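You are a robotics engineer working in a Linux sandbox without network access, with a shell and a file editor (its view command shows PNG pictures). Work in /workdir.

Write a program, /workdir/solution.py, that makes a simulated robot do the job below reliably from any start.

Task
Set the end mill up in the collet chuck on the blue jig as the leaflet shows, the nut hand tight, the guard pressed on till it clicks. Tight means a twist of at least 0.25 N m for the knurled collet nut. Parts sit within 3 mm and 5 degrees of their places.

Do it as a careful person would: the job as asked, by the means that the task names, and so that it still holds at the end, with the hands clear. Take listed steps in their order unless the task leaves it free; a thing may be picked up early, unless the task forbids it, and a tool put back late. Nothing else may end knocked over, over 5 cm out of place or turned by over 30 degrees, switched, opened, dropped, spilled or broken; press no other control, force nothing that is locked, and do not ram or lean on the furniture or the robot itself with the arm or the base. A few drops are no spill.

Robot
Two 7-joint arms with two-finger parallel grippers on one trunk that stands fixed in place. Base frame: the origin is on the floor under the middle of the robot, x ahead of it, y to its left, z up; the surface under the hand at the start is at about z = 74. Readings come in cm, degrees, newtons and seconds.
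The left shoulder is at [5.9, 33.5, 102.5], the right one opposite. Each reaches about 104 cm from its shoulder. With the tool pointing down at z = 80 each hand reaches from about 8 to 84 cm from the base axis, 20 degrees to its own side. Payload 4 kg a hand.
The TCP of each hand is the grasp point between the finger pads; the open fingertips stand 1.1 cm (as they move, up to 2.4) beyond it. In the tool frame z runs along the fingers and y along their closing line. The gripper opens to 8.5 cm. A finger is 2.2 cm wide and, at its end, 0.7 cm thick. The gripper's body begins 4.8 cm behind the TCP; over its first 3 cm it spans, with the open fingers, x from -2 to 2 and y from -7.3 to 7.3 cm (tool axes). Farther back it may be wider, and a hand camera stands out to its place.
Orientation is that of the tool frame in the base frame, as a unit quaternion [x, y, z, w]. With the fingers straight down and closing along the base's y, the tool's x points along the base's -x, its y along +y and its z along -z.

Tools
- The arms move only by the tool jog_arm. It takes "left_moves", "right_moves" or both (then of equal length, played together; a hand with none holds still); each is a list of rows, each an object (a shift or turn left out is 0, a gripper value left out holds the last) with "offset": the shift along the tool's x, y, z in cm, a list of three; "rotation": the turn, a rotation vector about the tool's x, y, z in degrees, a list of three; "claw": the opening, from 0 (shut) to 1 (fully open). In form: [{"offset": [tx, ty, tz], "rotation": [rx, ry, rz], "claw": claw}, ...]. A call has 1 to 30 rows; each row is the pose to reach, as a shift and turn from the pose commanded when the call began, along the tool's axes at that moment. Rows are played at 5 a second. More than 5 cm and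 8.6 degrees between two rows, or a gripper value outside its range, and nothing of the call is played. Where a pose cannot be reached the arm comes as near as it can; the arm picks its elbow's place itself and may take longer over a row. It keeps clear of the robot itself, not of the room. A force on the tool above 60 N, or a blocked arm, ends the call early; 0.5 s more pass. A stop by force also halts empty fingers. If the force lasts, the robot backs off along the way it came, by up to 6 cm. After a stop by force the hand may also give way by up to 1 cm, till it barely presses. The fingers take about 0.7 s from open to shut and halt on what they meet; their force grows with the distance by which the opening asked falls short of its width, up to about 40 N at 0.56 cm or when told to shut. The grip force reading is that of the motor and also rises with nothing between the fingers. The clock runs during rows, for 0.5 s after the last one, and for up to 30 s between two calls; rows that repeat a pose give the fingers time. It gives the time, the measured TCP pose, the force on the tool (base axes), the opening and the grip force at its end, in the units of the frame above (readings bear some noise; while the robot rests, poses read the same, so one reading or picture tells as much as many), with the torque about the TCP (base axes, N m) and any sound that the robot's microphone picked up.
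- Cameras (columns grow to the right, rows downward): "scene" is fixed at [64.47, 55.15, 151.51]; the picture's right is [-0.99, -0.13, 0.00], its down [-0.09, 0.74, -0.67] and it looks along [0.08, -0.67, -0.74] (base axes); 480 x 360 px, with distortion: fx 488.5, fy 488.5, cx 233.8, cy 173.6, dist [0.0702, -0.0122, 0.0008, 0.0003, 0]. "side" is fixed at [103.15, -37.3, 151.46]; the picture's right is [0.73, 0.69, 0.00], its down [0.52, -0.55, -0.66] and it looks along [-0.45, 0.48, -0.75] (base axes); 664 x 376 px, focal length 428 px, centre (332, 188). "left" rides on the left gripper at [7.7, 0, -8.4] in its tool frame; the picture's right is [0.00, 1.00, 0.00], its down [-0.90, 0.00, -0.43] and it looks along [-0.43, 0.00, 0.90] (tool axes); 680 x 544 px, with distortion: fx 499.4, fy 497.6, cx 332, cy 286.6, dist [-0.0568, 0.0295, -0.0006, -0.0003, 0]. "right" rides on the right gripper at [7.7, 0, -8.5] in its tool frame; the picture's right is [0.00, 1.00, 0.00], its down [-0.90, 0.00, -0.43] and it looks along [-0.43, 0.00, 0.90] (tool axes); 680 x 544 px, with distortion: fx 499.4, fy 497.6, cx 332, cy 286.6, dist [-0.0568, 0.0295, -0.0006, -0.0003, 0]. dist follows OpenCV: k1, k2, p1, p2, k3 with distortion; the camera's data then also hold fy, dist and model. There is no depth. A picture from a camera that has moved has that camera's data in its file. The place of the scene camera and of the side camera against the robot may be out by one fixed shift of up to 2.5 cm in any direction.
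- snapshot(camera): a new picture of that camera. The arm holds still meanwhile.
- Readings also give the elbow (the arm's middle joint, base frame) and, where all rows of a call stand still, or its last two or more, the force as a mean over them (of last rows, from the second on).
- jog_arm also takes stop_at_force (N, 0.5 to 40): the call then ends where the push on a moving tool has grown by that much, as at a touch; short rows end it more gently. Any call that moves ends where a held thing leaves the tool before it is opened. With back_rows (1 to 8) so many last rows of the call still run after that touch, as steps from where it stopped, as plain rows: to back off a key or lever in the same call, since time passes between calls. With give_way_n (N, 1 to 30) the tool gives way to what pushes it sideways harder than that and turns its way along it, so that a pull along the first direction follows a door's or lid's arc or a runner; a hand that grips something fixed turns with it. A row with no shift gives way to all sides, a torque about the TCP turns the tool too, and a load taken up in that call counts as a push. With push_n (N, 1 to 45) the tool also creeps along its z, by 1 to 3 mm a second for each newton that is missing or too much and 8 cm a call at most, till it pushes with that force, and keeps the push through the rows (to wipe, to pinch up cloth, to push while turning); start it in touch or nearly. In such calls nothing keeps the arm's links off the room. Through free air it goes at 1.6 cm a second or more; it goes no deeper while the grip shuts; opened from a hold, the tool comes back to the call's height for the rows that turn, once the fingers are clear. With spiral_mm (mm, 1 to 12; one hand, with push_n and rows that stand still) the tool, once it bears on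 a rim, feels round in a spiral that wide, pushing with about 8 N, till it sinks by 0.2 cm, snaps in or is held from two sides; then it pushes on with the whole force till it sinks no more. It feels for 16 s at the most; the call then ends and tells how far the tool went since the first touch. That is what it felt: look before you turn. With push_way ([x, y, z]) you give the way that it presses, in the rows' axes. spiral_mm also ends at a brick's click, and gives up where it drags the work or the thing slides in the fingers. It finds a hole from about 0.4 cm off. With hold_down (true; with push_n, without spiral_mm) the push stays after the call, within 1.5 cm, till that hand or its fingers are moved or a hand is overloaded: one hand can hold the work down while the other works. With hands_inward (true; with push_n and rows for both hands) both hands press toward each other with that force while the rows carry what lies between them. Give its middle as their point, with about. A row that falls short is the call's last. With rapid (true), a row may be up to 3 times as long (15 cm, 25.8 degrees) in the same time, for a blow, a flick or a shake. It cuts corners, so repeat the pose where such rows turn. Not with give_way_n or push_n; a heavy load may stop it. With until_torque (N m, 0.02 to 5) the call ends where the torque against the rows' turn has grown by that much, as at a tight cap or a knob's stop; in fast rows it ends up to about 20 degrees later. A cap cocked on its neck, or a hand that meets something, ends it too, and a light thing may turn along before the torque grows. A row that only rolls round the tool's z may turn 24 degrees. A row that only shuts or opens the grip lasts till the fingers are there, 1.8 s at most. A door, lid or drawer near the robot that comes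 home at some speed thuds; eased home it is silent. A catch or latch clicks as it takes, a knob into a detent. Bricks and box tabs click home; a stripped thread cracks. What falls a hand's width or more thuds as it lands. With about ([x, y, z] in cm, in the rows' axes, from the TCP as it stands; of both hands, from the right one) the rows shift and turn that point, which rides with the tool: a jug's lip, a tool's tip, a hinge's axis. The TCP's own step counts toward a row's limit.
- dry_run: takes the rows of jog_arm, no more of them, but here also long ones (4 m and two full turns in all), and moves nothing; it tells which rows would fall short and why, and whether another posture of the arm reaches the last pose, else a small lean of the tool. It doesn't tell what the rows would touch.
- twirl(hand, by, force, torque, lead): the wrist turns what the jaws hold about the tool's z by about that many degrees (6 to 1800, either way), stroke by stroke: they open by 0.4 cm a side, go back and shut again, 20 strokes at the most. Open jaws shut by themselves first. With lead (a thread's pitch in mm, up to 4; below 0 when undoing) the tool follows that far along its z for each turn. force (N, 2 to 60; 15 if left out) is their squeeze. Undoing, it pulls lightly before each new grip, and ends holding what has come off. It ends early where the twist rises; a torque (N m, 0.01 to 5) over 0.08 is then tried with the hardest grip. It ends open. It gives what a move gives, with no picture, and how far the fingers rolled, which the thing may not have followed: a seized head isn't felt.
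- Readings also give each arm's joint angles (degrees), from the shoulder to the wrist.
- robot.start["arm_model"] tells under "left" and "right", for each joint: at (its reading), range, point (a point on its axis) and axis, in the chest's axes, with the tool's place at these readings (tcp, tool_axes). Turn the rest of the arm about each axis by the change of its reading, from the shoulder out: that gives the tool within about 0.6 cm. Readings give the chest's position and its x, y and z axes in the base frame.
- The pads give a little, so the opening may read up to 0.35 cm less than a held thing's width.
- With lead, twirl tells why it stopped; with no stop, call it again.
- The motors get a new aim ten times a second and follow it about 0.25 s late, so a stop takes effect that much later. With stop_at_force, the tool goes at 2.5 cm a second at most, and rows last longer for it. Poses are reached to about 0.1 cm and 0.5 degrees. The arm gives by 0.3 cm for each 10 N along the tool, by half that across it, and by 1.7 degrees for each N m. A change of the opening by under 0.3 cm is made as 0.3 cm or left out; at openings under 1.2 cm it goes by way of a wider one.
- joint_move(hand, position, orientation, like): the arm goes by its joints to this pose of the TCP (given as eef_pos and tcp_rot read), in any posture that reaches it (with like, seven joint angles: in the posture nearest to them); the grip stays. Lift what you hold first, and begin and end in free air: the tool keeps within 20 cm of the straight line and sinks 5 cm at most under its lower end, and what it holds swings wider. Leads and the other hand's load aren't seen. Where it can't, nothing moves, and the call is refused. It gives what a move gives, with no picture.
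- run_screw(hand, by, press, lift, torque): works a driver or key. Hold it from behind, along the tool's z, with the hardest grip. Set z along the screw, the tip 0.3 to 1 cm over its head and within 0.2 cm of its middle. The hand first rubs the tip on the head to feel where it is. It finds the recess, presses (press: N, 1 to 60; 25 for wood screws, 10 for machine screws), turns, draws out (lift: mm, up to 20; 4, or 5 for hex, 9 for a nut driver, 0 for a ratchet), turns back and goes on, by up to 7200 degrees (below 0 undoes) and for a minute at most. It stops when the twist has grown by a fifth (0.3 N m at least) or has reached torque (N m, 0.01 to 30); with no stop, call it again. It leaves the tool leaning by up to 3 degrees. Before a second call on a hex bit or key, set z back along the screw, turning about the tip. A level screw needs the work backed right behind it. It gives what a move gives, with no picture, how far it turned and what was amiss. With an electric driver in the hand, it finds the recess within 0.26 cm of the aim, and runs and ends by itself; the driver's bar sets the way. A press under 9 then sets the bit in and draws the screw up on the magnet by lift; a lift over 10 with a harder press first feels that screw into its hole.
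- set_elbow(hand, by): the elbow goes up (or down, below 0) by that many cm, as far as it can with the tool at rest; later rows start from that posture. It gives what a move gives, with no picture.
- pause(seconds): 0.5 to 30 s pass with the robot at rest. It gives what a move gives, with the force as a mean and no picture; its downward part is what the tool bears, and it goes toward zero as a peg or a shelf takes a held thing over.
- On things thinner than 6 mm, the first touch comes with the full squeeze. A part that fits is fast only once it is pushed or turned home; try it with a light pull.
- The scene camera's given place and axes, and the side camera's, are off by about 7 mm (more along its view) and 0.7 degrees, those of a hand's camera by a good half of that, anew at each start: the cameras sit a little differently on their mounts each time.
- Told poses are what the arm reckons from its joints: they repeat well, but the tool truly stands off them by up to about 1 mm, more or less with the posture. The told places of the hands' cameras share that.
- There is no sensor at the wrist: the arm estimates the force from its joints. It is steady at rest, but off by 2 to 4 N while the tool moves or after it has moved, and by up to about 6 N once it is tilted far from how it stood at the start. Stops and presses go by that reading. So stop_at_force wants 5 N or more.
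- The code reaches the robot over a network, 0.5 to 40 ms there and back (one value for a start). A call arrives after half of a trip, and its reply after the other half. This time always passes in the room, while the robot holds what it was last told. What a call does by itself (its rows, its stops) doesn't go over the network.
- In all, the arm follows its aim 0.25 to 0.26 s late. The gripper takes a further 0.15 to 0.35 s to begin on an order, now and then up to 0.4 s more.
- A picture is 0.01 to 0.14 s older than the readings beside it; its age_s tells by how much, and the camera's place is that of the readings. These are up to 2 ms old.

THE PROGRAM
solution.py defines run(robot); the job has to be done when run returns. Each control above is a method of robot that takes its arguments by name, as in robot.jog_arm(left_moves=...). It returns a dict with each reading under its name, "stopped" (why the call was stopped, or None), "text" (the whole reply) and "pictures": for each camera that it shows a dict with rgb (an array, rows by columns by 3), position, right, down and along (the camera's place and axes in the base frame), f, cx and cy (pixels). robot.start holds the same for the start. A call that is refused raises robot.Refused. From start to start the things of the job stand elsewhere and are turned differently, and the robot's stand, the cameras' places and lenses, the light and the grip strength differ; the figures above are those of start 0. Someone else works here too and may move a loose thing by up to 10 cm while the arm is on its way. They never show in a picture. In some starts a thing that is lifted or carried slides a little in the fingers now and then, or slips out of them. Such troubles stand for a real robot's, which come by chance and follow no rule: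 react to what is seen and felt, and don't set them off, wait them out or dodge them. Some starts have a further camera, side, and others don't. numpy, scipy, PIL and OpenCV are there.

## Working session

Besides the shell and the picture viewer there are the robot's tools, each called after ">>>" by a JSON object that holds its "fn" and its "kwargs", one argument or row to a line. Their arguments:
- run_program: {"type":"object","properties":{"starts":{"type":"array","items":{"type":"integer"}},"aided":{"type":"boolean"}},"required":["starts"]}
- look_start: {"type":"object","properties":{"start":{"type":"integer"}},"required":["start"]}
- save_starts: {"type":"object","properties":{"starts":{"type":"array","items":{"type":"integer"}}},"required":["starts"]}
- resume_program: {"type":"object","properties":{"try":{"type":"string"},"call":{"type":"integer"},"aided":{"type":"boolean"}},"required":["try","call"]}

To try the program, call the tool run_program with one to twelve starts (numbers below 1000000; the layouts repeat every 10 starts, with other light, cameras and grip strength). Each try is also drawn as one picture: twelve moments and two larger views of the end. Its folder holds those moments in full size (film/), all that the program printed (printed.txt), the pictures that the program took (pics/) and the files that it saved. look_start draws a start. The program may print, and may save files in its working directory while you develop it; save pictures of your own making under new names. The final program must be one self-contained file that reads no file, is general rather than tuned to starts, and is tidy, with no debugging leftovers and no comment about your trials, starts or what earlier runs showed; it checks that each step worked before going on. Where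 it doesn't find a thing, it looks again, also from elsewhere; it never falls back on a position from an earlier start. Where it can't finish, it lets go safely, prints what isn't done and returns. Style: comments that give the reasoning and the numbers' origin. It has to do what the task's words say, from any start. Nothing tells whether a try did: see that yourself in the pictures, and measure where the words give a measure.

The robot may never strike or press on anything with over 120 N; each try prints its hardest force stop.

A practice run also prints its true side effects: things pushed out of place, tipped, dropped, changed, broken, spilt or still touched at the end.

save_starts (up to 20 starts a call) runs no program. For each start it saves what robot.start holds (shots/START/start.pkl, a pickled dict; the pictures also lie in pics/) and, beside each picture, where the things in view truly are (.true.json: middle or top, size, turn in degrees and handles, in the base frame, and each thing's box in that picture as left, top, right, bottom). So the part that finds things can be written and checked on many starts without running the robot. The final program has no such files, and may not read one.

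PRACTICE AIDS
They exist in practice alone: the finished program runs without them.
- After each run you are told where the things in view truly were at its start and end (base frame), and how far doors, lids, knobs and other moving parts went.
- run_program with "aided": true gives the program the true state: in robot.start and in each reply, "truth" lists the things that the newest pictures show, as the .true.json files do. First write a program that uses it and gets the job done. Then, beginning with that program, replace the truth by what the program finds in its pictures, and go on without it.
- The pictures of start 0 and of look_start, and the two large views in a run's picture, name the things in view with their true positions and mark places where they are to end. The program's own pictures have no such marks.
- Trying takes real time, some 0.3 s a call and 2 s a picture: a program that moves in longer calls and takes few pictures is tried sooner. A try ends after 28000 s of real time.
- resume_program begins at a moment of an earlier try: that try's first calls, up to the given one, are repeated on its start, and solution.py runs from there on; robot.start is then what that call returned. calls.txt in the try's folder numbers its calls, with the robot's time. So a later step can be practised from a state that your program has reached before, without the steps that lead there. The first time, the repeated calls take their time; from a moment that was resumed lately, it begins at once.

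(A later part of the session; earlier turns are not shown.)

```bash
cd /workdir && cat src/40_vision.py
```

```text
# --------------------------------------------------------------------------- seeing

class View:
    """One picture, freed of distortion, with its camera's pose and the hands that stand in it."""

    def __init__(self, picture, side, hands):
        self.lens = np.array([[picture["f"], 0, picture["cx"]],
                              [0, picture.get("fy", picture["f"]), picture["cy"]], [0, 0, 1.0]])
        rgb = np.asarray(picture["rgb"], np.float32)
        self.size = np.array(rgb.shape[1::-1])
        maps = cv2.initUndistortRectifyMap(self.lens, np.array(picture.get("dist", np.zeros(5)), float),
                                           None, self.lens, rgb.shape[1::-1], cv2.CV_32FC1)
        self.rgb = np.clip(cv2.remap(rgb, *maps, cv2.INTER_CUBIC, borderMode=cv2.BORDER_REPLICATE), 0, 255)
        axes = np.column_stack([picture["right"], picture["down"], picture["along"]])
        self.told = frame(picture["position"], Rotation.from_matrix(axes).as_matrix())
        self.pose, self.side = self.told, side
        # The camera's reading is finer than the tool's, so the own hand is placed from it.
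        self.hands = [Body(hands[0].shape, self.told @ inverse(CAMERA)), hands[1]]

        # Edges as the colour structure tensor: its trace is the squared contrast, and the complex
        # number (xx - yy) + 2i xy carries twice the edge's direction. Neither depends on which side
        # is the brighter one, which on shiny metal changes with the view.
        smooth = cv2.GaussianBlur(np.sqrt(self.rgb + 20), (0, 0), 1.0)
        dy, dx = np.gradient(smooth, axis=(0, 1))
        self.contrast = (dx * dx + dy * dy).sum(2)
        self.doubled = ((dx + 1j * dy) ** 2).sum(2).astype(np.complex64)
        # The median stands for the camera's grain and the wood's figure; an edge has to beat both.
        self.edginess = self.doubled / (self.contrast + 9 * np.median(self.contrast))

    def project(self, points, pose=None):
        """Pixels of points of the base frame, as complex numbers: column + i row."""
        local = apply(inverse(self.pose if pose is None else pose), points) @ self.lens.T
        return (local[..., 0] + 1j * local[..., 1]) / np.maximum(local[..., 2], 0.1)

    def point_at(self, pixels, height):
        """Where the rays through these pixels reach a height."""
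        pixels = np.asarray(pixels)
        rays = np.stack([pixels.real, pixels.imag, np.ones(pixels.shape)], -1)
        rays = rays @ (self.pose[:3, :3] @ np.linalg.inv(self.lens)).T
        return self.pose[:3, 3] + rays * ((height - self.pose[2, 3]) / rays[..., 2:])

    def contains(self, pixels, margin=4):
        return ((pixels.real > margin) & (pixels.real < self.size[0] - margin - 1)
                & (pixels.imag > margin) & (pixels.imag < self.size[1] - margin - 1))

    def outline(self, body, others):
        """The body's visible edge points (base frame), their normals and their lengths in the picture."""
        eye = self.pose[:3, 3]
        points, onward = body.shape.outline(apply(inverse(body.pose), eye))
        points, onward = apply(body.pose, points), onward @ body.pose[:3, :3].T
        seen = self.contains(self.project(points)) & (points[:, 2] > TABLE - 0.3)
        seen[seen] = ~hidden(points[seen], eye, [body, *others, *self.hands])
        points, onward = points[seen], onward[seen]
        along = self.project(points + onward / 2) - self.project(points - onward / 2)
        return points, 1j * along / (abs(along) + 1e-9), abs(along)

    def agreement(self, pixels, normals):
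        """1 where a clear edge with that normal runs through the pixel, 0 on plain ground, -1 across an edge."""
        columns = np.clip(np.rint(pixels.real).astype(int), 0, self.size[0] - 1)
        rows = np.clip(np.rint(pixels.imag).astype(int), 0, self.size[1] - 1)
        return (self.edginess[rows, columns] * np.conj(normals) ** 2).real * self.contains(pixels, 1)

    def without(self, bodies):
        """A copy in which the hands, the outlines of these bodies and all that is tall of them are rubbed out."""
        coarse = np.add.outer(1j * np.arange(3, self.size[1], 6), np.arange(3, self.size[0], 6))
        known = hidden(self.point_at(coarse.ravel(), TABLE + 2.8), self.pose[:3, 3], self.hands + bodies)
        known = cv2.resize(known.reshape(coarse.shape).astype(np.uint8), tuple(self.size))
        for body in bodies:
            pixels = self.project(self.outline(body, bodies)[0])
            known[pixels.imag.astype(int), pixels.real.astype(int)] = 1
        view = copy.copy(self)
        view.edginess = self.edginess * (cv2.dilate(known, np.ones((5, 5), np.uint8)) == 0)
        return view

    def matches(self, body, others, reach):
        """Pairs each outline point with the nearest clear edge within reach pixels along its normal."""
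        points, normals, lengths = self.outline(body, others)
        offsets = steps(reach + 0.5, 0.5)
        probes = self.project(points)[:, None] + normals[:, None] * offsets
        where = [probes.imag, probes.real]
        strength = np.sqrt(np.maximum(0, map_coordinates(self.contrast, where, order=1) + (
            map_coordinates(self.doubled, where, order=1) * np.conj(normals[:, None]) ** 2).real))
        before, here, after = strength[:, :-2], strength[:, 1:-1], strength[:, 2:]
        merit = np.maximum(self.agreement(probes[:, 1:-1], normals[:, None]), 0) * (here >= before) * (here > after)
        best = np.arange(len(points)), (merit * np.exp(-(offsets[1:-1] / reach) ** 2)).argmax(1)
        peak = 0.25 * (before - after)[best] / np.minimum((before - 2 * here + after)[best], -1e-9)
        found = probes[:, 1:-1][best] + normals * np.clip(peak, -0.5, 0.5)
        return Matches(apply(inverse(body.pose), points), found, normals, merit[best] ** 2 * lengths / 3)


class Matches(namedtuple("Matches", "points pixels normals weights")):
    def misses(self, view, pose, camera=None):
        """How many pixels the outline of a body at this pose lies off the edges found."""
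        return ((view.project(apply(pose, self.points), camera) - self.pixels) * np.conj(self.normals)).real


def settle(misses, weights, change, stiffness):
    """Gauss-Newton on the misses, with a pull of the unknowns toward zero.

    Misses well over 0.7 px lose their weight (Cauchy), so a wrongly paired edge hardly counts.
    """
    nudges = 1e-3 * np.eye(len(change))
    off = misses(change)
    slopes = np.array([misses(change + nudge) - off for nudge in nudges]) * 1e3
    for softness in (4, 2, 1, 0.7, 0.7, 0.7):
        pull = slopes * weights / (1 + (off / softness) ** 2)
        change = change - np.linalg.solve(pull @ slopes.T + stiffness * np.eye(len(change)),
                                          pull @ off + stiffness * change)
        off = misses(change)
    return change


def scores(views, body, others, shifts=np.zeros((1, 3))):
    """The mean agreement along the body's outline in the views, for each shift of the body."""
    total, length = np.zeros(len(shifts)), 30.0     # the head start keeps scraps of outline from scoring
    for view in views:
        points, normals, lengths = view.outline(body, others)
        total += view.agreement(view.project(points + shifts[:, None]), normals) @ lengths
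        length += lengths.sum()
    return total / length


def search(views, shape, poses, shifts, others):
    """The best of the poses, each tried at all the shifts, and its score."""
    table = np.array([scores(views, Body(shape, pose), others, shifts) for pose in poses])
    which, shift = np.unravel_index(table.argmax(), table.shape)
    return shifted(poses[which], shifts[shift]), table.max()


def refine(views, body, others, slack, about=None):
    """Fits the body's pose to the edges next to its outline; gives the pose and its score.

    slack: how far the body may be expected to shift along and turn about three axes: those of
    the frame about, else those of the base frame through the body's origin.
    """
    start, slack = body.pose, np.array(slack, float)
    about = frame(start[:3, 3]) if about is None else about

    def posed(change):
        change = change * slack
        return about @ frame(change[:3], rotation(change[3:])) @ inverse(about) @ start

    change = np.zeros(6)
    for reach in (4, 3, 2):
        pairs = [view.matches(Body(body.shape, posed(change)), others, reach) for view in views]
        change = settle(lambda x: np.concatenate([found.misses(view, posed(x)) for view, found in zip(views, pairs)]),
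                        np.concatenate([found.weights for found in pairs]), change, 1)
    return posed(change), scores(views, Body(body.shape, posed(change)), others)[0]


def fit_on_table(views, body, others, reach=0.5):
    """The best fit of a thing that rests on the table, within reach of where it is thought to be."""
    middle = apply(body.pose, body.shape.middle)
    step = np.degrees(0.12 / body.shape.radius)
    poses = [turned(body.pose, turn * UP, middle) for turn in steps(2 * step, step)]
    pose, _ = search(views, body.shape, poses, grid((level(0), reach, 0.1), (level(90), reach, 0.1)), others)
    return refine(views, Body(body.shape, pose), others, [0.3, 0.3, 0.05, 0.01, 0.01, 3], frame(middle))


def sweep(view, shape, rest, period, others, count):
    """Looks all over the table for a thing; gives the likeliest poses.

    rest is its pose on the table at the origin; period is the turn after which it looks the same.
    Its outline from above is slid over a plan of the picture's edges, at each heading in turn.
    """
    points, onward = shape.outline(apply(inverse(rest), 200 * UP))
    points, onward = apply(rest, points), onward @ rest[:3, :3].T @ [1, 1j, 0]
    seen = ~hidden(points, 200 * UP, [Body(shape, rest)])
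    height = np.median(points[seen, 2])
    seen &= abs(points[:, 2] - height) < 1.2            # edges at other heights shift with the view
    points, onward = points[seen] @ [1, 1j, 0], onward[seen]

    step = max(0.12, shape.radius / 35)
    plan = np.add.outer(1j * np.arange(-30, 30, step), np.arange(-27, 27, step)) + view.pose[:3, 3] @ [1, 1j, 0]
    pixels = view.project(np.stack([plan.real, plan.imag, np.full(plan.shape, height)], -1))
    along_y, along_x = np.gradient(pixels)
    blur = 0.4 * np.median(abs(along_x))
    edges = view.without(others).edginess
    edges = sum(factor * cv2.remap(cv2.GaussianBlur(half, (0, 0), blur), pixels.real.astype(np.float32),
                                   pixels.imag.astype(np.float32), cv2.INTER_LINEAR)
                for factor, half in ((1, edges.real), (1j, edges.imag)))
    slope = np.conj(np.sqrt(edges))                     # the edges' directions, from the picture into the plan
    edges = abs(edges) * np.exp(2j * np.angle((slope * along_x).real + 1j * (slope * along_y).real))
    edges = (edges * (plan.real > TABLE_FRONT)).astype(np.complex64)

    half = int(abs(points).max() / step) + 2
    best, best_heading = np.zeros(plan.shape), np.zeros(plan.shape)
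    for heading in np.arange(0, period, np.degrees(2 / half)):
        turn = np.exp(1j * np.radians(heading))
        cells = np.rint(points * turn / step) + half * (1 + 1j)
        stencil = np.zeros((2 * half + 1,) * 2, np.complex64)
        np.add.at(stencil, (cells.imag.astype(int), cells.real.astype(int)), (1j * turn * onward) ** 2 / (abs(onward) + 1e-9))
        total = cv2.filter2D(edges.real, -1, stencil.real) + cv2.filter2D(edges.imag, -1, stencil.imag)
        best_heading[total > best] = heading
        best = np.maximum(best, total)

    poses = []
    for _ in range(count):
        cell = np.unravel_index(best.argmax(), best.shape)
        poses.append(frame((plan[cell].real, plan[cell].imag, 0), rotation(best_heading[cell] * UP)) @ rest)
        best[abs(plan - plan[cell]) < 0.6 * shape.radius] = 0
    return poses


def credible(view, shape, fits, others):
    """The fits (pose, score) that can be true, the best first.

    A scrap at the picture's rim fits any corner, and two things can't be in one place, but for
    an end that dips into one of the block's holes.
    """
    def possible(skin):
        return (view.contains(view.project(skin)).mean() > 0.85 and skin[:, 2].min() > TABLE - 0.35
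                and (distances(skin, others) < -0.25).mean() < 0.15)

    return sorted((fit for fit in fits if possible(apply(fit[0], shape.skin))), key=lambda fit: -fit[1])


def resting(shape, tilt):
    """The pose of a shape on the table, its middle over the origin and its axis tilted from upright toward x."""
    axes = rotation([0, tilt, 0])
    return frame(np.r_[-(axes @ shape.middle)[:2], TABLE - (shape.skin @ axes[2]).min()], axes)


def flipped(shape, pose):
    """The pose with the ends changed round."""
    return turned(pose, 180 * pose[:3, 1], apply(pose, shape.middle))


def respin(view, shape, pose, others, reach=90):
    """The holder's pose, turned about its axis so that its slots fit; the other parts are round.

    The view has to be from above: from the side, a shift of 0.1 cm looks like a turn of 3 degrees.
    """
    if shape is not HOLDER:
        return pose
    spun, _ = search([view], shape, [pose @ frame(axes=rotation(spin * UP)) for spin in steps(reach, 2)], grid(), others)
    spun, _ = refine([view], Body(shape, spun), others, [0.1, 0.1, 0.02, 0.01, 0.01, 3], spun)
    return pose @ frame(axes=rotation(turn_of(pose[:3, :3].T @ spun[:3, :3]) * UP))


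def fit_standing(views, shape, place, reach, others):
    """The fits within reach of a place of a part that stands on either end: on the table, a plate or the block."""
    feet = grid((level(0), reach, 0.15), (level(90), reach, 0.15)) + np.r_[place, TABLE]
    for height in (0.8, 1.08, 2.6):
        feet[distances(feet * (1, 1, 0) + (TABLE + height - 0.1) * UP, others) < 0, 2] = TABLE + height
    feet = feet[distances(feet + UP, others) > 0.4] - np.r_[place, TABLE]
    if not len(feet):
        return []
    bare = [view.without(others) for view in views]
    poses = [search(bare, shape, [shifted(resting(shape, tilt), np.r_[place, 0])], feet, [])[0] for tilt in (0, 180)]
    return [fit_on_table(views, Body(shape, pose), others, 0.1) for pose in poses]


def fit_propped(views, shape, poses, shifts, others):
    """The best fit of a part that leans on something: coarsely among the poses and shifts, then finely."""
    pose, _ = search(views, shape, poses, shifts, others)
    step = np.degrees(0.12 / shape.radius)
    poses = [turned(pose, turn, apply(pose, shape.middle)) for turn in grid(*((axis, 2 * step, step) for axis in pose[:3, :2].T))]
    pose, _ = search(views, shape, poses, grid(*((axis, 0.3, 0.1) for axis in np.eye(3))), others)
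    pose, score = refine(views, Body(shape, respin(views[0], shape, pose, others)), others,
                         [0.2, 0.2, 0.2, 3, 3, 3], frame(apply(pose, shape.middle)))
    return pose, score - 0.04                       # with more freedom to fit, it has to fit better


def fit_lying(views, shape, pose, others):
    """The fits of a part that shows at this pose in the first view: flat on the table, or on or against something."""
    pose, score = fit_on_table([views[0].without(others)], Body(shape, pose), [])
    if score < 0.2:                                 # no better than bare wood
        return []
    fits = [fit_on_table(views, Body(shape, respin(views[0], shape, pose, others)), others, 0.2)]
    if distances(apply(pose, shape.skin), others).min() < 1.5:
        middle = apply(pose, shape.middle)
        ray, side = unit(views[0].pose[:3, 3] - middle), unit(np.cross(UP, pose[:3, 2]))
        poses = [shifted(turned(pose, tilt * side, middle), 3.6 * ray) for tilt in steps(45, 5)]
        shifts = grid((ray, 1.8, 0.2), (np.cross(side, UP), shape.radius / 4, 0.2), (side, 0.2, 0.1)) - 1.8 * ray
        pose, score = fit_propped(views, shape, poses, shifts, others)
        if distances(apply(pose, shape.skin), others).min() < 0.35:
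            fits.append((pose, score))
    return fits


def fit_cocked(views, shape, pose, others):
    """The best fit of a part that is stuck aslant in the mouth of its hole; at pose it would stand in it."""
    foot = apply(pose, UP * shape.skin[:, 2].min())
    leans = [lean for lean in grid((level(0), 48, 8), (level(90), 48, 8)) if np.linalg.norm(lean) < 50]
    return fit_propped(views, shape, [shifted(turned(pose, lean, foot), UP) for lean in leans],
                       grid(*((axis, 0.8, 0.2) for axis in np.eye(3))), others)


def spot(views, shape, lying, place, reach, others):
    """The fits of a loose part near a place, however it has come to rest. The first view is from above."""
    fits = fit_standing(views, shape, place, reach, others)
    for pose in sweep(views[0], shape, resting(shape, lying), 180 if lying == 90 else 360, others, 6):
        if np.linalg.norm(apply(pose, shape.middle)[:2] - place) < 2 * reach:
            fits += fit_lying(views, shape, pose, others)
    return credible(views[0], shape, fits, others)


def flutes(views, pose):
    """How much the edges on the upper third of a mill at this pose slant across it, as its flutes do."""
    total = 0
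    for view in views:
        pixels = view.project(apply(pose, np.outer(np.linspace(-3, -0.3, 40), UP)))
        along = pixels[-1] - pixels[0]
        total += view.agreement(pixels, along / abs(along) * np.exp(-0.25j * np.pi)).mean() * abs(along)
    return total


def register(view, body, others):
    """Shifts the view, with its hand, till a body whose pose is known lies on its edges in it.

    That takes out what the arm reckons wrongly in this posture, some 0.1 cm.
    """
    start, change = view.pose, np.zeros(3)
    for reach in (4, 2):
        found = view.matches(body, others, reach)
        change = settle(lambda x: found.misses(view, body.pose, shifted(start, 0.1 * x)), found.weights, change, 2)
        view.pose = shifted(start, 0.1 * change)
    view.hands[0] = Body(view.hands[0].shape, shifted(view.hands[0].pose, 0.1 * change))
    return view


def calibrate(views, jig):
    """Fits the jig's pose and each camera's seat on its hand to views that show the jig.

    A camera sits off its told place by the same amount in all views. Its own fingers, close by,
    give its place; the jig, which stands still while it is seen from all sides, gives its aim.
    Returns the jig's pose and the seats by side.
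    """
    sides = sorted({view.side for view in views})
    # The unknowns in units of their spread: the jig's place and heading; per camera 0.5 cm and
    # 0.5 degrees; per view 0.06 cm for what the arm reckons wrongly in that posture.
    spread = np.r_[1, 1, 0.3, 3, np.full(6 * len(sides), 0.5), np.full(3 * len(views), 0.06)]

    def unpack(change):
        placing, seats, errors = np.split(change * spread, [4, 4 + 6 * len(sides)])
        mounts = {side: frame(shift, rotation(turn)) for side, (shift, turn) in zip(sides, seats.reshape(-1, 2, 3))}
        return shifted(turned(jig, placing[3] * UP, jig[:3, 3]), placing[:3]), mounts, errors.reshape(-1, 3)

    def misses(change):
        pose, mounts, errors = unpack(change)
        return np.concatenate([found.misses(view, seen, view.told @ mounts[view.side])
                               for view, error, pair in zip(views, errors, pairs)
                               for found, seen in zip(pair, (shifted(pose, -error), view.hands[0].pose))])

    def shift_to(view, body, reach, step):
        """How far from its pose, within reach cm, the body shows in the view; and its score there."""
        right, down, along = view.pose[:3, :3].T
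        poses = [shifted(body.pose, depth * along) for depth in steps(reach, 3 * step)]
        pose, score = search([view], body.shape, poses, grid((right, reach, step), (down, reach, step)), [])
        return pose[:3, 3] - body.pose[:3, 3], score

    change = np.zeros(len(spread))
    for number, side in enumerate(sides):
        tries = [(view, *shift_to(view, view.hands[0], 1.3, 0.05)) for view in views if view.side == side]
        view, shift, _ = max(tries, key=lambda found: found[2])
        change[4 + 6 * number:][:3] = -shift @ view.pose[:3, :3] / 0.5
    for reach in (1.8, 0.2, 0):
        pose, mounts, errors = unpack(change)
        pairs = []
        for view, error in zip(views, errors):
            view.pose = view.told @ mounts[view.side]
            seen = shifted(pose, -error)
            seen = shifted(seen, shift_to(view, Body(JIG, seen), reach, 0.1)[0])
            pairs.append([view.matches(body, [], 3) for body in (Body(JIG, seen), view.hands[0])])
        change = settle(misses, np.concatenate([found.weights for pair in pairs for found in pair]), change, 2)
    pose, mounts, errors = unpack(change)
    for view, error in zip(views, errors):
        view.pose = shifted(view.told @ mounts[view.side], error)
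    return pose, mounts
```

```bash
cd /workdir && cat src/50_arm.py
```

```text
# --------------------------------------------------------------------------- the arms

OPEN = 8.5


def viewpoint(target, distance, axes):
    """The tool pose with these axes at which the hand's camera looks at target from that distance."""
    return frame(target - axes @ apply(CAMERA, (0, 0, distance)), axes)


class Arm:
    def __init__(self, rig, side):
        self.rig, self.side = rig, side
        self.outward = 1 if side == "left" else -1      # the sign of y on this arm's side
        self.mount = np.eye(4)                          # how the camera sits off its told place
        model = rig.reading["arm_model"][side]
        points = np.array(model["point"], float)
        self.shoulder = points[1] + rig.reading["chest position"]
        self.limits = np.array(model["range"], float)
        self.signs = np.array([-self.outward, 1, self.outward, 1, self.outward, 1, self.outward])
        self.upper, self.fore, self.hand = np.linalg.norm(
            np.diff([points[1], points[3], points[5], model["tcp"]], axis=0), axis=1)

    def read(self, name):
        return np.array(self.rig.reading[f"{self.side}_{name}"], float)

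    @property
    def pose(self):
        return frame(self.read("eef_pos"), Rotation.from_quat(self.read("tcp_rot")).as_matrix())

    @property
    def gap(self):
        return float(self.read("finger_gap"))

    @property
    def body(self):
        return Body(hand_shape(round(self.gap, 2)), self.pose)

    @property
    def other(self):
        return self.rig.right if self is self.rig.left else self.rig.left

    def postures(self, pose):
        """Sets of joint angles that reach a tool pose, and how awkward each is (inf: not to be taken).

        With all joints at zero the arm points straight up, the tool's x backward, and the axes are
        z y z y z y z; the arms' angles are mirror images. So shoulder and wrist are Euler angles,
        and the elbow is free on a circle about the line between them. The wrist stays bent the
        way it is at the start: turning it over swings the tool wide.
        """
        wrist = pose[:3, 3] - self.hand * pose[:3, 2] - self.shoulder
        span = np.linalg.norm(wrist)
        cosine = (span ** 2 - self.upper ** 2 - self.fore ** 2) / (2 * self.upper * self.fore)
        if abs(cosine) > 0.96:                          # all but stretched, or folded
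            return np.full((1, 7), np.nan), np.full(1, np.inf)
        bend, way = np.degrees(np.arccos(cosine)), wrist / span
        along = (span ** 2 + self.upper ** 2 - self.fore ** 2) / (2 * span)
        swivel = np.arange(-10, 100, 5.0)               # from elbow on top to elbow out at the side
        top = unit(UP - way[2] * way) * np.sqrt(self.upper ** 2 - along ** 2)
        elbows = along * way + Rotation.from_rotvec(np.outer(-self.outward * swivel, way), degrees=True).apply(top)
        z, y = unit(elbows), unit(np.cross(elbows, wrist))
        upper = Rotation.from_matrix(np.stack([np.cross(y, z), y, z], -1))
        hand = (upper * Rotation.from_euler("y", bend, degrees=True)).inv() * Rotation.from_matrix(
            pose[:3, :3] * [-1, -1, 1])
        angles = self.signs * np.c_[upper.as_euler("ZYZ", degrees=True), np.full(len(swivel), bend),
                                    hand.as_euler("ZYZ", degrees=True)]
        room = np.minimum(angles - self.limits[:, 0], self.limits[:, 1] - angles).min(1)
        sideways = self.outward * (elbows[:, 1] + self.shoulder[1])
        cost = (((swivel - 30) / 30) ** 2 + (angles[:, 4] / 120) ** 2
                + (np.maximum(35 - angles[:, 5], 0) / 12) ** 2      # a straight wrist jams
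                + (max(32 - bend, 0) / 8) ** 2                      # a straight elbow leaves no reach to spare
                + (np.maximum(30 - room, 0) / 12) ** 2)
        # A wall stands at the table's end, so the elbows stay as far in as they are at the start.
        cost[(room < 6) | (sideways > 44) | (sideways < 20)] = np.inf
        return angles, cost

    def strain(self, pose):
        return self.postures(pose)[1].min()

    def reached(self, joints):
        """The tool pose at these joint angles, within about a cm."""
        angles = joints * self.signs
        upper = Rotation.from_euler("ZYZ", angles[:3], degrees=True).as_matrix()
        fore = upper @ rotation([0, angles[3], 0])
        hand = fore @ Rotation.from_euler("ZYZ", angles[4:], degrees=True).as_matrix()
        return frame(self.shoulder + self.upper * upper[:, 2] + self.fore * fore[:, 2] + self.hand * hand[:, 2],
                     hand * [-1, -1, 1])

    def route(self, start, goal, joints, skin, obstacles, straight):
        """The lowest clear way up from start, across, and down to goal, or None.

        Across is a straight line or else an even turn of all joints. Gives the two upper corners
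        and the joints at the second.
        """
        shares = np.linspace(0, 1, 15)
        for height in np.arange(min(start[2, 3], goal[2, 3]), TABLE + 42, 1.5):
            first, last = (shifted(end, max(height - end[2, 3], 0) * UP) for end in (start, goal))
            angles, _ = self.postures(first)
            leaving = angles[abs(angles - joints).sum(1).argmin()] if height > start[2, 3] else joints
            angles, cost = self.postures(last)
            cost += (abs(angles - leaving).max(1) / 100) ** 2
            if not np.isfinite(cost).any():
                continue
            arriving = angles[cost.argmin()]
            way = [between(first, last, share) for share in shares]
            if not straight:
                direct, way = way, [self.reached(leaving + share * (arriving - leaving)) for share in shares]
                # joint_move refuses ways that sink 5 cm or stray 20 cm.
                if (min(pose[2, 3] for pose in way) < min(first[2, 3], last[2, 3]) - 3.5
                        or max(apart(*pair)[0] for pair in zip(way, direct)) > 17):
                    continue
            if distances(np.vstack([apply(pose, skin) for pose in way]), obstacles).min() > (1.5 if straight else 4):
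                return first, last, arriving
        return None

    def ways(self, goal, skin, obstacles, loaded):
        """The clear ways to a pose, the simplest first; each is a list of legs (stop, straight, route)."""
        def through(stops, straight):
            pose, joints, legs = self.pose, self.read("joint angles"), []
            for stop in stops:
                route = self.route(pose, stop, joints, skin, obstacles, straight)
                if route is None:
                    return
                pose, joints = stop, route[2]
                legs.append((stop, straight, route))
            yield legs

        # Jogs go straight but let the elbow drift, so they serve for carrying and for short ways.
        distance, angle = apart(self.pose, goal)
        if angle < 70 and loaded or angle < 15 and distance < 12:
            yield from through([goal], True)
        # Large turns of the hand are made at a hub: high up and near the shoulder.
        hub = np.array([56, 22 * self.outward, TABLE + 36])
        over, under = (frame(hub, tool_axes(-15 * self.outward, 20, under)) for under in (False, True))
        for before, after in (([], []), ([frame(hub, self.pose[:3, :3])], [frame(hub, goal[:3, :3])])):
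            for stops in ([], [over], [under], [over, under], [under, over]):
                yield from through([*before, *stops, *after, goal], False)
        yield from through([goal], True)

    def travel(self, goal, obstacles, load=None):
        """Takes the hand, with a load (a Body in the tool frame), over the obstacles to a pose; tells whether it got there."""
        skin = hand_shape(round(self.gap, 1)).skin
        if load is not None:
            skin = np.vstack([skin, apply(load.pose, load.shape.skin)])
        for legs in self.ways(goal, skin, obstacles, load is not None):
            with contextlib.suppress(Trouble):                  # refused: then it is the next way
                return all(self.follow(*leg) for leg in legs) and apart(self.pose, goal)[0] < 0.6
        return False

    def follow(self, stop, straight, route):
        first, last, joints = route
        if not self.arrive(first):
            return False
        if straight:
            return self.arrive(last) and self.arrive(stop)
        reply = self.rig.call("joint_move", hand=self.side, position=last[:3, 3].tolist(), like=joints.tolist(),
                              orientation=Rotation.from_matrix(last[:3, :3]).as_quat().tolist())
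        return not reply["stopped"] and self.arrive(stop)

    def arrive(self, pose):
        """Goes straight to a pose unless it is there already; tells whether it got there."""
        distance, angle = apart(self.pose, pose)
        return distance < 0.25 and angle < 1.5 or not self.move(pose)["stopped"]

    def play(self, poses, gaps=None, **options):
        """One jog through absolute poses."""
        rows = []
        for pose, gap in zip(poses, gaps or itertools.repeat(None)):
            step = inverse(self.pose) @ pose
            rows.append({"offset": step[:3, 3].tolist(), "rotation": turn_of(step[:3, :3]).tolist()})
            if gap is not None:
                rows[-1]["claw"] = float(np.clip(gap / OPEN, 0, 1))
        return self.rig.call("jog_arm", **{f"{self.side}_moves": rows}, **options)

    def move(self, pose, step=3.0, gap=None, **options):
        """Goes straight to a pose in rows of step cm; gives the reply of the last call."""
        while True:
            distance, angle = apart(self.pose, pose)
            count = int(max(distance / step, angle / 7)) + 1
            poses = [between(self.pose, pose, (row + 1) / count) for row in range(min(count, 30))]
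            reply = self.play(poses, [gap] * len(poses), **options)
            if count <= 30 or reply["stopped"] or apart(self.pose, poses[-1])[0] > 1:
                return reply

    def open(self, gap):
        return self.rig.call("jog_arm", **{f"{self.side}_moves": [{"claw": float(np.clip(gap / OPEN, 0, 1))}] * 3})

    def look(self):
        picture = self.rig.robot.snapshot(camera=self.side)["pictures"][self.side]
        view = View(picture, self.side, [self.body, self.other.body])
        view.pose = view.told @ self.mount
        return view


class Rig:
    """The robot with its latest readings."""

    def __init__(self, robot):
        self.robot, self.reading = robot, robot.start
        self.arms = self.left, self.right = Arm(self, "left"), Arm(self, "right")
        self.clicks = 0                                 # how many the microphone has picked up

    def call(self, name, **arguments):
        try:
            self.reading = getattr(self.robot, name)(**arguments)
        except self.robot.Refused as refusal:
            raise Trouble(f"{name} was refused ({refusal})") from refusal
        self.clicks += bool(re.search("heard.*(snap|click)", self.reading["text"]))
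        return self.reading
```

```bash
cd /workdir && sed -n 1,330p src/60_job.py
```

```text
# --------------------------------------------------------------------------- the job

# least: the score that it beats where it is, and falls short of where it isn't; width: what the
# jaws close on; reach: how far below its top the fingers may come, so that they stay clear of its
# rack and of the chuck; lying: its tilt when it lies on the table; seat: its top when in place,
# over the jig's foot; into: the thing whose top it has to find; rack and slot: where it is kept,
# and its top's place there.
Part = namedtuple("Part", "name shape least length width reach lying seat into rack slot")
PARTS = [Part("holder", HOLDER, 0.36, 12.3, 3.0, 2.65, 76, 14.0, "jig", "stand", (0, 0, 14.0)),
         Part("collet", COLLET, 0.45, 3.8, 2.0, 1.55, 90, 15.0, "holder", "block", (-6, 0, 5.2)),
         Part("mill", MILL, 0.24, 8.9, 1.0, 3.75, 90, 20.1, "collet", "block", (0, 0, 9.3)),
         Part("nut", NUT, 0.45, 2.6, 4.2, 2.25, 90, 15.85, "mill", None, None),
         Part("guard", GUARD, 0.42, 3.6, 1.8, 1.9, 90, 20.55, "mill", "block", (6, 0, 5.0))]
# What stands on the table at the start: its origin's height, and the turn after which it looks the same.
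STANDING = [("jig", JIG, 0, 180), ("stand", STAND, 0, 90), ("block", BLOCK, 0, 180), ("nut", NUT, 2.6, 1)]

# Whatever stands on the table, seen or not, is no higher than the holder in its stand.
CLUTTER = Body(Shape([Box((45, -60, 0), (95, 60, 14))]), frame(TABLE * UP))
# Places to look down on; a picture takes in about 45 x 30 cm of the table.
LOOKOUTS = [(67, 14), (67, -14), (57, 0), (78, 0), (58, 32), (58, -32), (78, 30), (78, -30)]
SEEN = 0.6                      # the jig, a rack and the nut score 0.7 to 0.95, anything else 0.5 at most
PLAY = 1.8                      # the jaws come down this much wider than the part
TOUCH = 8                       # a force that tells of a touch: twice the error of the estimate
# The angle between the fingers and the part's downward axis, whether the camera is on the side of
# its foot, and what that way of holding it counts against a plan. The arms don't reach the jig
# with the fingers straight down; the flat angles are for parts that lie.
STYLES = [(25, False, 0), (18, False, 1), (35, False, 2), (50, False, 4), (65, False, 0), (65, True, 2),
          (78, False, 0), (78, True, 2), (90, False, 1), (90, True, 3), (102, False, 5)]

Load = namedtuple("Load", "arm part origin")        # origin: the tool pose at which it was taken
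Plan = namedtuple("Plan", "cost arm grip goal")     # grip: the tool pose at the part; goal: the part's pose after


def note(*words):
    pass


def pads(part):
    """The middle of the pads' ends in the tool frame, when they hold the part."""
    return UP * (finger_reach(part.width) - 1.07)


def grip_on(part, heading, tilt, under=False, depth=None):
    """The tool pose, in the part's frame, that has its axis through the middle of the pads, at a depth below its top."""
    axes = tool_axes(heading, tilt, under)
    depth = part.reach - abs(axes[2]) @ (1.1, 0, 1.07) if depth is None else depth
    return frame(-depth * UP - axes @ pads(part), axes)


class Job:
    def __init__(self, robot):
        self.rig = Rig(robot)
        self.things = {}                # bodies by name, where they were last seen
        self.last_seen = {}             # poses by name: where to look first for what has gone missing
        self.racked = {part.name for part in PARTS}     # the parts that stand where they are kept
        self.placed = []                # the parts that sit in the chuck
        self.shunned = []               # tool poses that have not worked out
        self.load = None
        self.calibrated = self.tight = self.clicked = False

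    def others(self, *names):
        return [body for name, body in self.things.items() if name not in names]

    def forget(self, name):
        if name in self.things:
            self.last_seen[name] = self.things.pop(name).pose

    # ----------------------------------------------------------------------- getting about

    def go(self, arm, pose, load=None, make_room=True):
        """Travels to a pose over all that is on the table; an idle other hand makes room."""
        def travel():
            return arm.travel(pose, [CLUTTER, arm.other.body] + [self.things[name] for name in self.placed], load)

        distance, angle = apart(arm.pose, pose)
        if distance < 0.3 and angle < 1.5:
            return
        taken = distances(apply(pose, arm.body.shape.skin), [arm.other.body]).min() < 4
        if not taken and travel():
            return
        self.check_hold()
        if make_room and not (self.load and self.load.arm is arm.other):
            self.park(arm.other)
            if travel():
                return
            self.check_hold()
        self.shunned.append(pose)
        raise Trouble(f"the {arm.side} arm does not get to {np.round(pose[:3, 3])}")

    def park(self, arm):
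        self.go(arm, frame((58, 27 * arm.outward, TABLE + 28), tool_axes(-10 * arm.outward, 25)), make_room=False)

    def look_from(self, arm, pose):
        self.go(arm, pose)
        if arm.gap < OPEN - 0.3:
            arm.open(OPEN)
        return arm.look()

    def post(self, arm):
        """The pose from which a hand watches the chuck from its side, almost level and across the other's view."""
        return viewpoint(self.things["jig"].pose[:3, 3] + 17 * UP, 25, tool_axes(-58 * arm.outward, 50, True))

    # ----------------------------------------------------------------------- finding

    def survey(self, place):
        """Looks straight down on a place of the table; gives the view."""
        arm = self.rig.left if place[1] > 0 else self.rig.right
        view = self.look_from(arm, viewpoint(np.r_[place, TABLE], 37, tool_axes(-10 * arm.outward, 28)))
        self.take_stock(view)
        return view

    def slant_views(self, place, count):
        """Views down on a place at 45 degrees, from sides that are easy to reach, open and well apart."""
        target, options, views = np.r_[place, TABLE + 1.5], [], []
        for arm, heading in itertools.product(self.rig.arms, range(0, 360, 20)):
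            pose = viewpoint(target, 30, tool_axes(heading, 20, True))
            cost = arm.strain(pose) + max(-arm.outward * place[1], 0)
            if np.isfinite(cost) and distances(apply(pose, hand_shape(OPEN).skin), self.others()).min() > 2:
                around = circle(target[2] + 1.5, 2, 1, place)[0]
                cost += 20 * hidden(around, (pose @ CAMERA)[:3, 3], self.others()).mean()
                options.append((cost, heading, arm, pose))
        options.sort(key=lambda option: option[0])
        while options and len(views) < count:
            _, heading, arm, pose = options.pop(0)
            with contextlib.suppress(Trouble):      # then it is the next best side
                views.append(self.look_from(arm, pose))
                options = [option for option in options if 50 < abs(wrap(option[1] - heading)) < 130]
        return views

    def take_stock(self, view):
        """Notes the racks and the nut where they show in a view, and the jig if it is not known yet."""
        for name, shape, height, period in STANDING["jig" in self.things:None if "nut" in self.racked else -1]:
            others = self.others(name, *self.stock(name))
            fits = [fit_on_table([view], Body(shape, pose), others)
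                    for pose in sweep(view, shape, frame((TABLE + height) * UP), period, others, 3)]
            for pose, score in credible(view, shape, fits, others)[:1]:
                note(name, "surveyed", score, pose)
                # Nobody moves a thing by over 10 cm; what looks like it farther off is something else.
                if score > SEEN and (name not in self.things or apart(pose, self.things[name].pose)[0] < 13):
                    self.set_standing(name, Body(shape, self.right_way_round(view, pose) if name == "block" else pose))

    def right_way_round(self, view, block):
        """The block looks the same from both ends: it lies as it last did or, when first seen, with the orange guard at its end."""
        ways = [block, turned(block, 180 * UP, block[:3, 3])]
        if "block" in self.last_seen:
            return min(ways, key=lambda way: apart(way, self.last_seen["block"])[1])
        ends = [view.project(apply(way, (6, 0, 4.5))) for way in ways]
        redness = [np.divide(*cv2.getRectSubPix(view.rgb, (9, 9), (end.real, end.imag)).mean((0, 1))[:2]) for end in ends]
        return ways[int(np.argmax(redness))]

    def stock(self, rack):
        return [part.name for part in PARTS if part.rack == rack and part.name in self.racked]

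    def set_standing(self, name, body):
        """Notes where a thing stands; the parts in a rack go with it."""
        for part in PARTS:
            if part.rack == name and part.name in self.racked:
                axes = self.things[part.name].pose[:3, :3] if part.name in self.things else np.eye(3)
                self.things[part.name] = Body(part.shape, frame(apply(body.pose, part.slot), axes))
        self.things[name], self.last_seen[name] = body, body.pose

    def get_bearings(self):
        """Finds the jig, and measures it and the hands' cameras against each other."""
        for number, place in enumerate(LOOKOUTS):
            self.survey(place)
            if number > 0 and "jig" in self.things:
                break
        else:
            raise Trouble("the jig is not to be seen")
        jig, views = self.things["jig"].pose, []
        for arm in self.rig.arms:
            # Near and far, steep and flat, and with the camera both ways up, so that its errors show.
            for distance, heading, tilt, under in ((20, 30, 25, False), (26, 0, 45, False), (24, 85, 25, True)):
                axes = tool_axes(-heading * arm.outward, tilt, under)
                views.append(self.look_from(arm, viewpoint(jig[:3, 3] + 7 * UP, distance, axes)))
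            views.append(self.look_from(arm, self.post(arm)))
        jig, mounts = calibrate(views, jig)
        fits = [scores([view], Body(JIG, jig), [])[0] for view in views]
        note("calibrated", np.array(fits), jig, *[np.r_[m[:3, 3], turn_of(m[:3, :3])] for m in mounts.values()])
        if np.median(fits) < SEEN:
            del self.things["jig"]
            raise Trouble("the cameras do not agree on where the jig is")
        self.things["jig"], self.calibrated = Body(JIG, jig), True
        for arm in self.rig.arms:
            arm.mount = mounts[arm.side]

    def fit(self, views, part, pose, reach, rise=(0, 0)):
        """An upright part's best fit within reach of a pose sideways and within rise (lowest, highest) of its height."""
        others = self.others(part.name)
        shifts = grid((level(0), reach, 0.1), (level(90), reach, 0.1), (UP, (rise[1] - rise[0]) / 2, 0.1))
        pose, _ = search(views, part.shape, [pose], shifts + np.mean(rise) * UP, others)
        lean = 0.3 if len(views) == 1 else 2        # one view tells little of height and lean
        return refine(views, Body(part.shape, respin(views[0], part.shape, pose, others)), others,
                      [0.2, 0.2, lean / 8, lean, lean, 3], frame(apply(pose, part.shape.middle)))

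    def measure(self, view, part, reach):
        """Measures the part anew in a close view, by way of its rack if it is in one."""
        name = part.rack if part.name in self.racked and part.rack else part.name
        shape = self.things[name].shape
        pose, score = fit_on_table([view], self.things[name], self.others(name), reach)
        note(name, "measured", score, pose)
        if score < (0.8 * part.least if name == part.name else 0.8 * SEEN):
            for gone in [name] + self.stock(name):
                self.forget(gone)
            raise Trouble(f"the {name} is no longer where it was")
        self.set_standing(name, Body(shape, pose))
        if name == part.rack:
            pose, score = self.fit([view], part, self.things[part.name].pose, 0.1)
            note(part.name, "measured", score, pose)
            self.things[part.name] = Body(part.shape, pose)

    def candidates(self, views, part, place, reach):
        """The fits (pose, score) of a part near a place, the best first: loose, or back in its rack."""
        fits = spot(views, part.shape, part.lying, place, reach, self.others())
        if part.rack in self.things:
            slot = frame(apply(self.things[part.rack].pose, part.slot))
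            if np.linalg.norm(slot[:2, 3] - place) < 2 * reach:
                fits += [self.fit(views, part, slot, 0.2), fit_cocked(views, part.shape, slot, self.others())]
        fits.sort(key=lambda fit: -fit[1])
        for pose, score in fits[:3]:
            note(part.name, "candidate", score, apply(pose, part.shape.middle), pose[:3, 2])
        return fits

    def examine(self, part, place):
        """Looks closely from three sides at what may be the part; notes it if it is."""
        views = [self.survey(place)] + self.slant_views(place, 2)
        for pose, score in self.candidates(views, part, place, 2)[:1]:
            if score < 1.15 * part.least:
                break
            # The ends of the small parts differ only in their holes or, on the mill, in the flutes.
            ways = [pose, flipped(part.shape, pose)]
            if part.name == "mill":
                pose = max(ways, key=lambda way: flutes(views, way))
            elif part.name == "collet":
                pose = max(ways, key=lambda way: way[2, 2])
            elif part.name != "holder":
                pose, _ = max((fit_on_table(views, Body(part.shape, way), self.others(), 0.2) for way in ways),
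                              key=lambda fit: fit[1])
            self.things[part.name] = Body(part.shape, pose)
            if part.rack in self.things and apart(frame(apply(self.things[part.rack].pose, part.slot)), pose)[0] < 0.5:
                self.racked.add(part.name)
            note(part.name, "found", score, pose, apply(pose, part.shape.middle), part.name in self.racked)

    def locate(self, part):
        """Looks for the part, first where it went missing and then all over the table."""
        places = np.array(LOOKOUTS, float)
        if part.name in self.last_seen:
            last = self.last_seen[part.name][:2, 3]
            if np.linalg.norm(last - self.things["jig"].pose[:2, 3]) < 4:
                self.inspect(self.rig.right, part)
            places = [np.clip(last, (56, -40), (78, 40)), *sorted(places, key=lambda at: np.linalg.norm(at - last))]
        for place in places:
            if part.name in self.things:
                return
            view = self.survey(place)
            if part.name not in self.racked:
                fits = self.candidates([view] + self.slant_views(place, 1), part, place, 12)
                for pose, score in fits[:2]:
                    if score > 0.7 * part.least and part.name not in self.things:
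                        with contextlib.suppress(Trouble):      # out of reach: then it is not worth knowing
                            self.examine(part, apply(pose, part.shape.middle)[:2])
        if part.name not in self.things:
            self.racked.discard(part.name)          # the next search is for the part by itself
            raise Trouble(f"the {part.name} is not to be seen")

    # ----------------------------------------------------------------------- planning

    def seat(self, part):
        """The part's pose in the chuck: at its height over the jig, and centred on what it sits in."""
        jig = self.things["jig"].pose
        centre = self.things["holder" if part.name == "nut" else part.into].pose[:2, 3]
        return frame(np.r_[centre, jig[2, 3] + part.seat], jig[:3, :3])

    def awkwardness(self, arm, part, tool, watched=False):
        """Hard postures and little room on the way down to a tool pose; inf where it can't be done."""
        cost = arm.strain(tool)
        if np.isfinite(cost):
            carrying = max(10, TABLE + 20 + part.length - tool[2, 3])
            cost += arm.strain(shifted(tool, carrying * UP)) + (wrap(heading_of(tool[:3, 2]) + 25 * arm.outward) / 70) ** 2
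            cost += sum(6 for pose in self.shunned if apart(pose, tool)[1] < 25 and np.linalg.norm((pose - tool)[:2, 3]) < 3)
            skin = hand_shape(part.width + PLAY).skin
            points = np.vstack([apply(shifted(tool, rise * UP), skin) for rise in (0, 2, 5, 9, 14, 19)])
            rooms = [distances(points, [body]).min() for body in self.others(part.name)]
            if watched:
                rooms.append(distances(points, [Body(hand_shape(OPEN), self.post(arm.other))]).min() - 4)
            cost += sum(2 / room if room > 0.1 else np.inf for room in rooms)
        return cost

    def grips(self, part, pose, styles):
        """The ways to take a part at a pose: their cost, the arm, the tool pose, and the heading and style on the part."""
        skin = np.vstack([hand_shape(part.width).skin, hand_shape(part.width + PLAY).skin])
        lowest = heading_of(-pose[2, :3]) if abs(pose[2, 2]) < 0.99 else 0      # the side it lies on
        for (tilt, under, cost, *depth), turn in itertools.product(styles, range(0, 360, 10)):
            grip = pose @ grip_on(part, lowest + turn, tilt, under, *depth)
            if grip[2, 2] > -0.67 or abs(grip[2, 1]) > 0.4:     # the hand too flat, or the jaws far from level
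                continue
            short = max(TABLE + 0.15 - apply(grip, skin)[:, 2].min(), 0)        # the table keeps the fingers this much higher
            grip = shifted(grip, short * UP)
            for arm in self.rig.arms:
                across = max(-arm.outward * pose[1, 3], 0)
                if across < 12 and short < 0.95:
                    total = cost + self.awkwardness(arm, part, grip) + (short / 0.3) ** 2 + (grip[2, 1] / 0.2) ** 2 + across
                    if np.isfinite(total):
                        yield total, arm, grip, lowest + turn, tilt, under

    def plans_to_seat(self, part, pose):
        seat = self.seat(part)

        @functools.lru_cache(maxsize=None)
        def at_seat(arm, heading, tilt, under):
            return self.awkwardness(arm, part, shifted(seat, 0.7 * UP) @ grip_on(part, heading, tilt, under), True)

        for cost, arm, grip, heading, tilt, under in self.grips(part, pose, STYLES):
            # The holder's slots have to face the keys; failing that it is stood on them and taken afresh.
            spins = [(bearing - heading, 30 * (part.name == "holder")) for bearing in range(0, 360, 10)]
            for spin, extra in spins + [(90, 0), (270, 0)] * (part.name == "holder"):
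                yield Plan(cost + extra + at_seat(arm, round(heading + spin) % 360, tilt, under),
                           arm, grip, seat @ frame(axes=rotation(spin * UP)))

    def plans_to_lay(self, part, pose):
        """For a part on its head, or one that lies badly: it is laid down in the open, to be taken afresh."""
        depths = [1.5] if part.name == "holder" else {1.0, part.length / 2, part.length - 1.0}
        styles = itertools.product((45, 65, 90, 115, 135), (False, True), [0], depths)
        for cost, arm, grip, heading, _, _ in sorted(self.grips(part, pose, styles), key=lambda way: way[0])[:8]:
            near = np.array([57, 16 * arm.outward, TABLE + 1])
            spots = near + grid((level(0), 2, 2), (level(90), 16, 2))
            merit = np.minimum(distances(spots, self.others(part.name)), 10) - 0.1 * np.linalg.norm(spots - near, axis=1)
            for bearing in range(0, 360, 30):
                goal = (frame(spots[merit.argmax()] * (1, 1, 0), rotation(bearing * UP)) @ resting(part.shape, part.lying)
```

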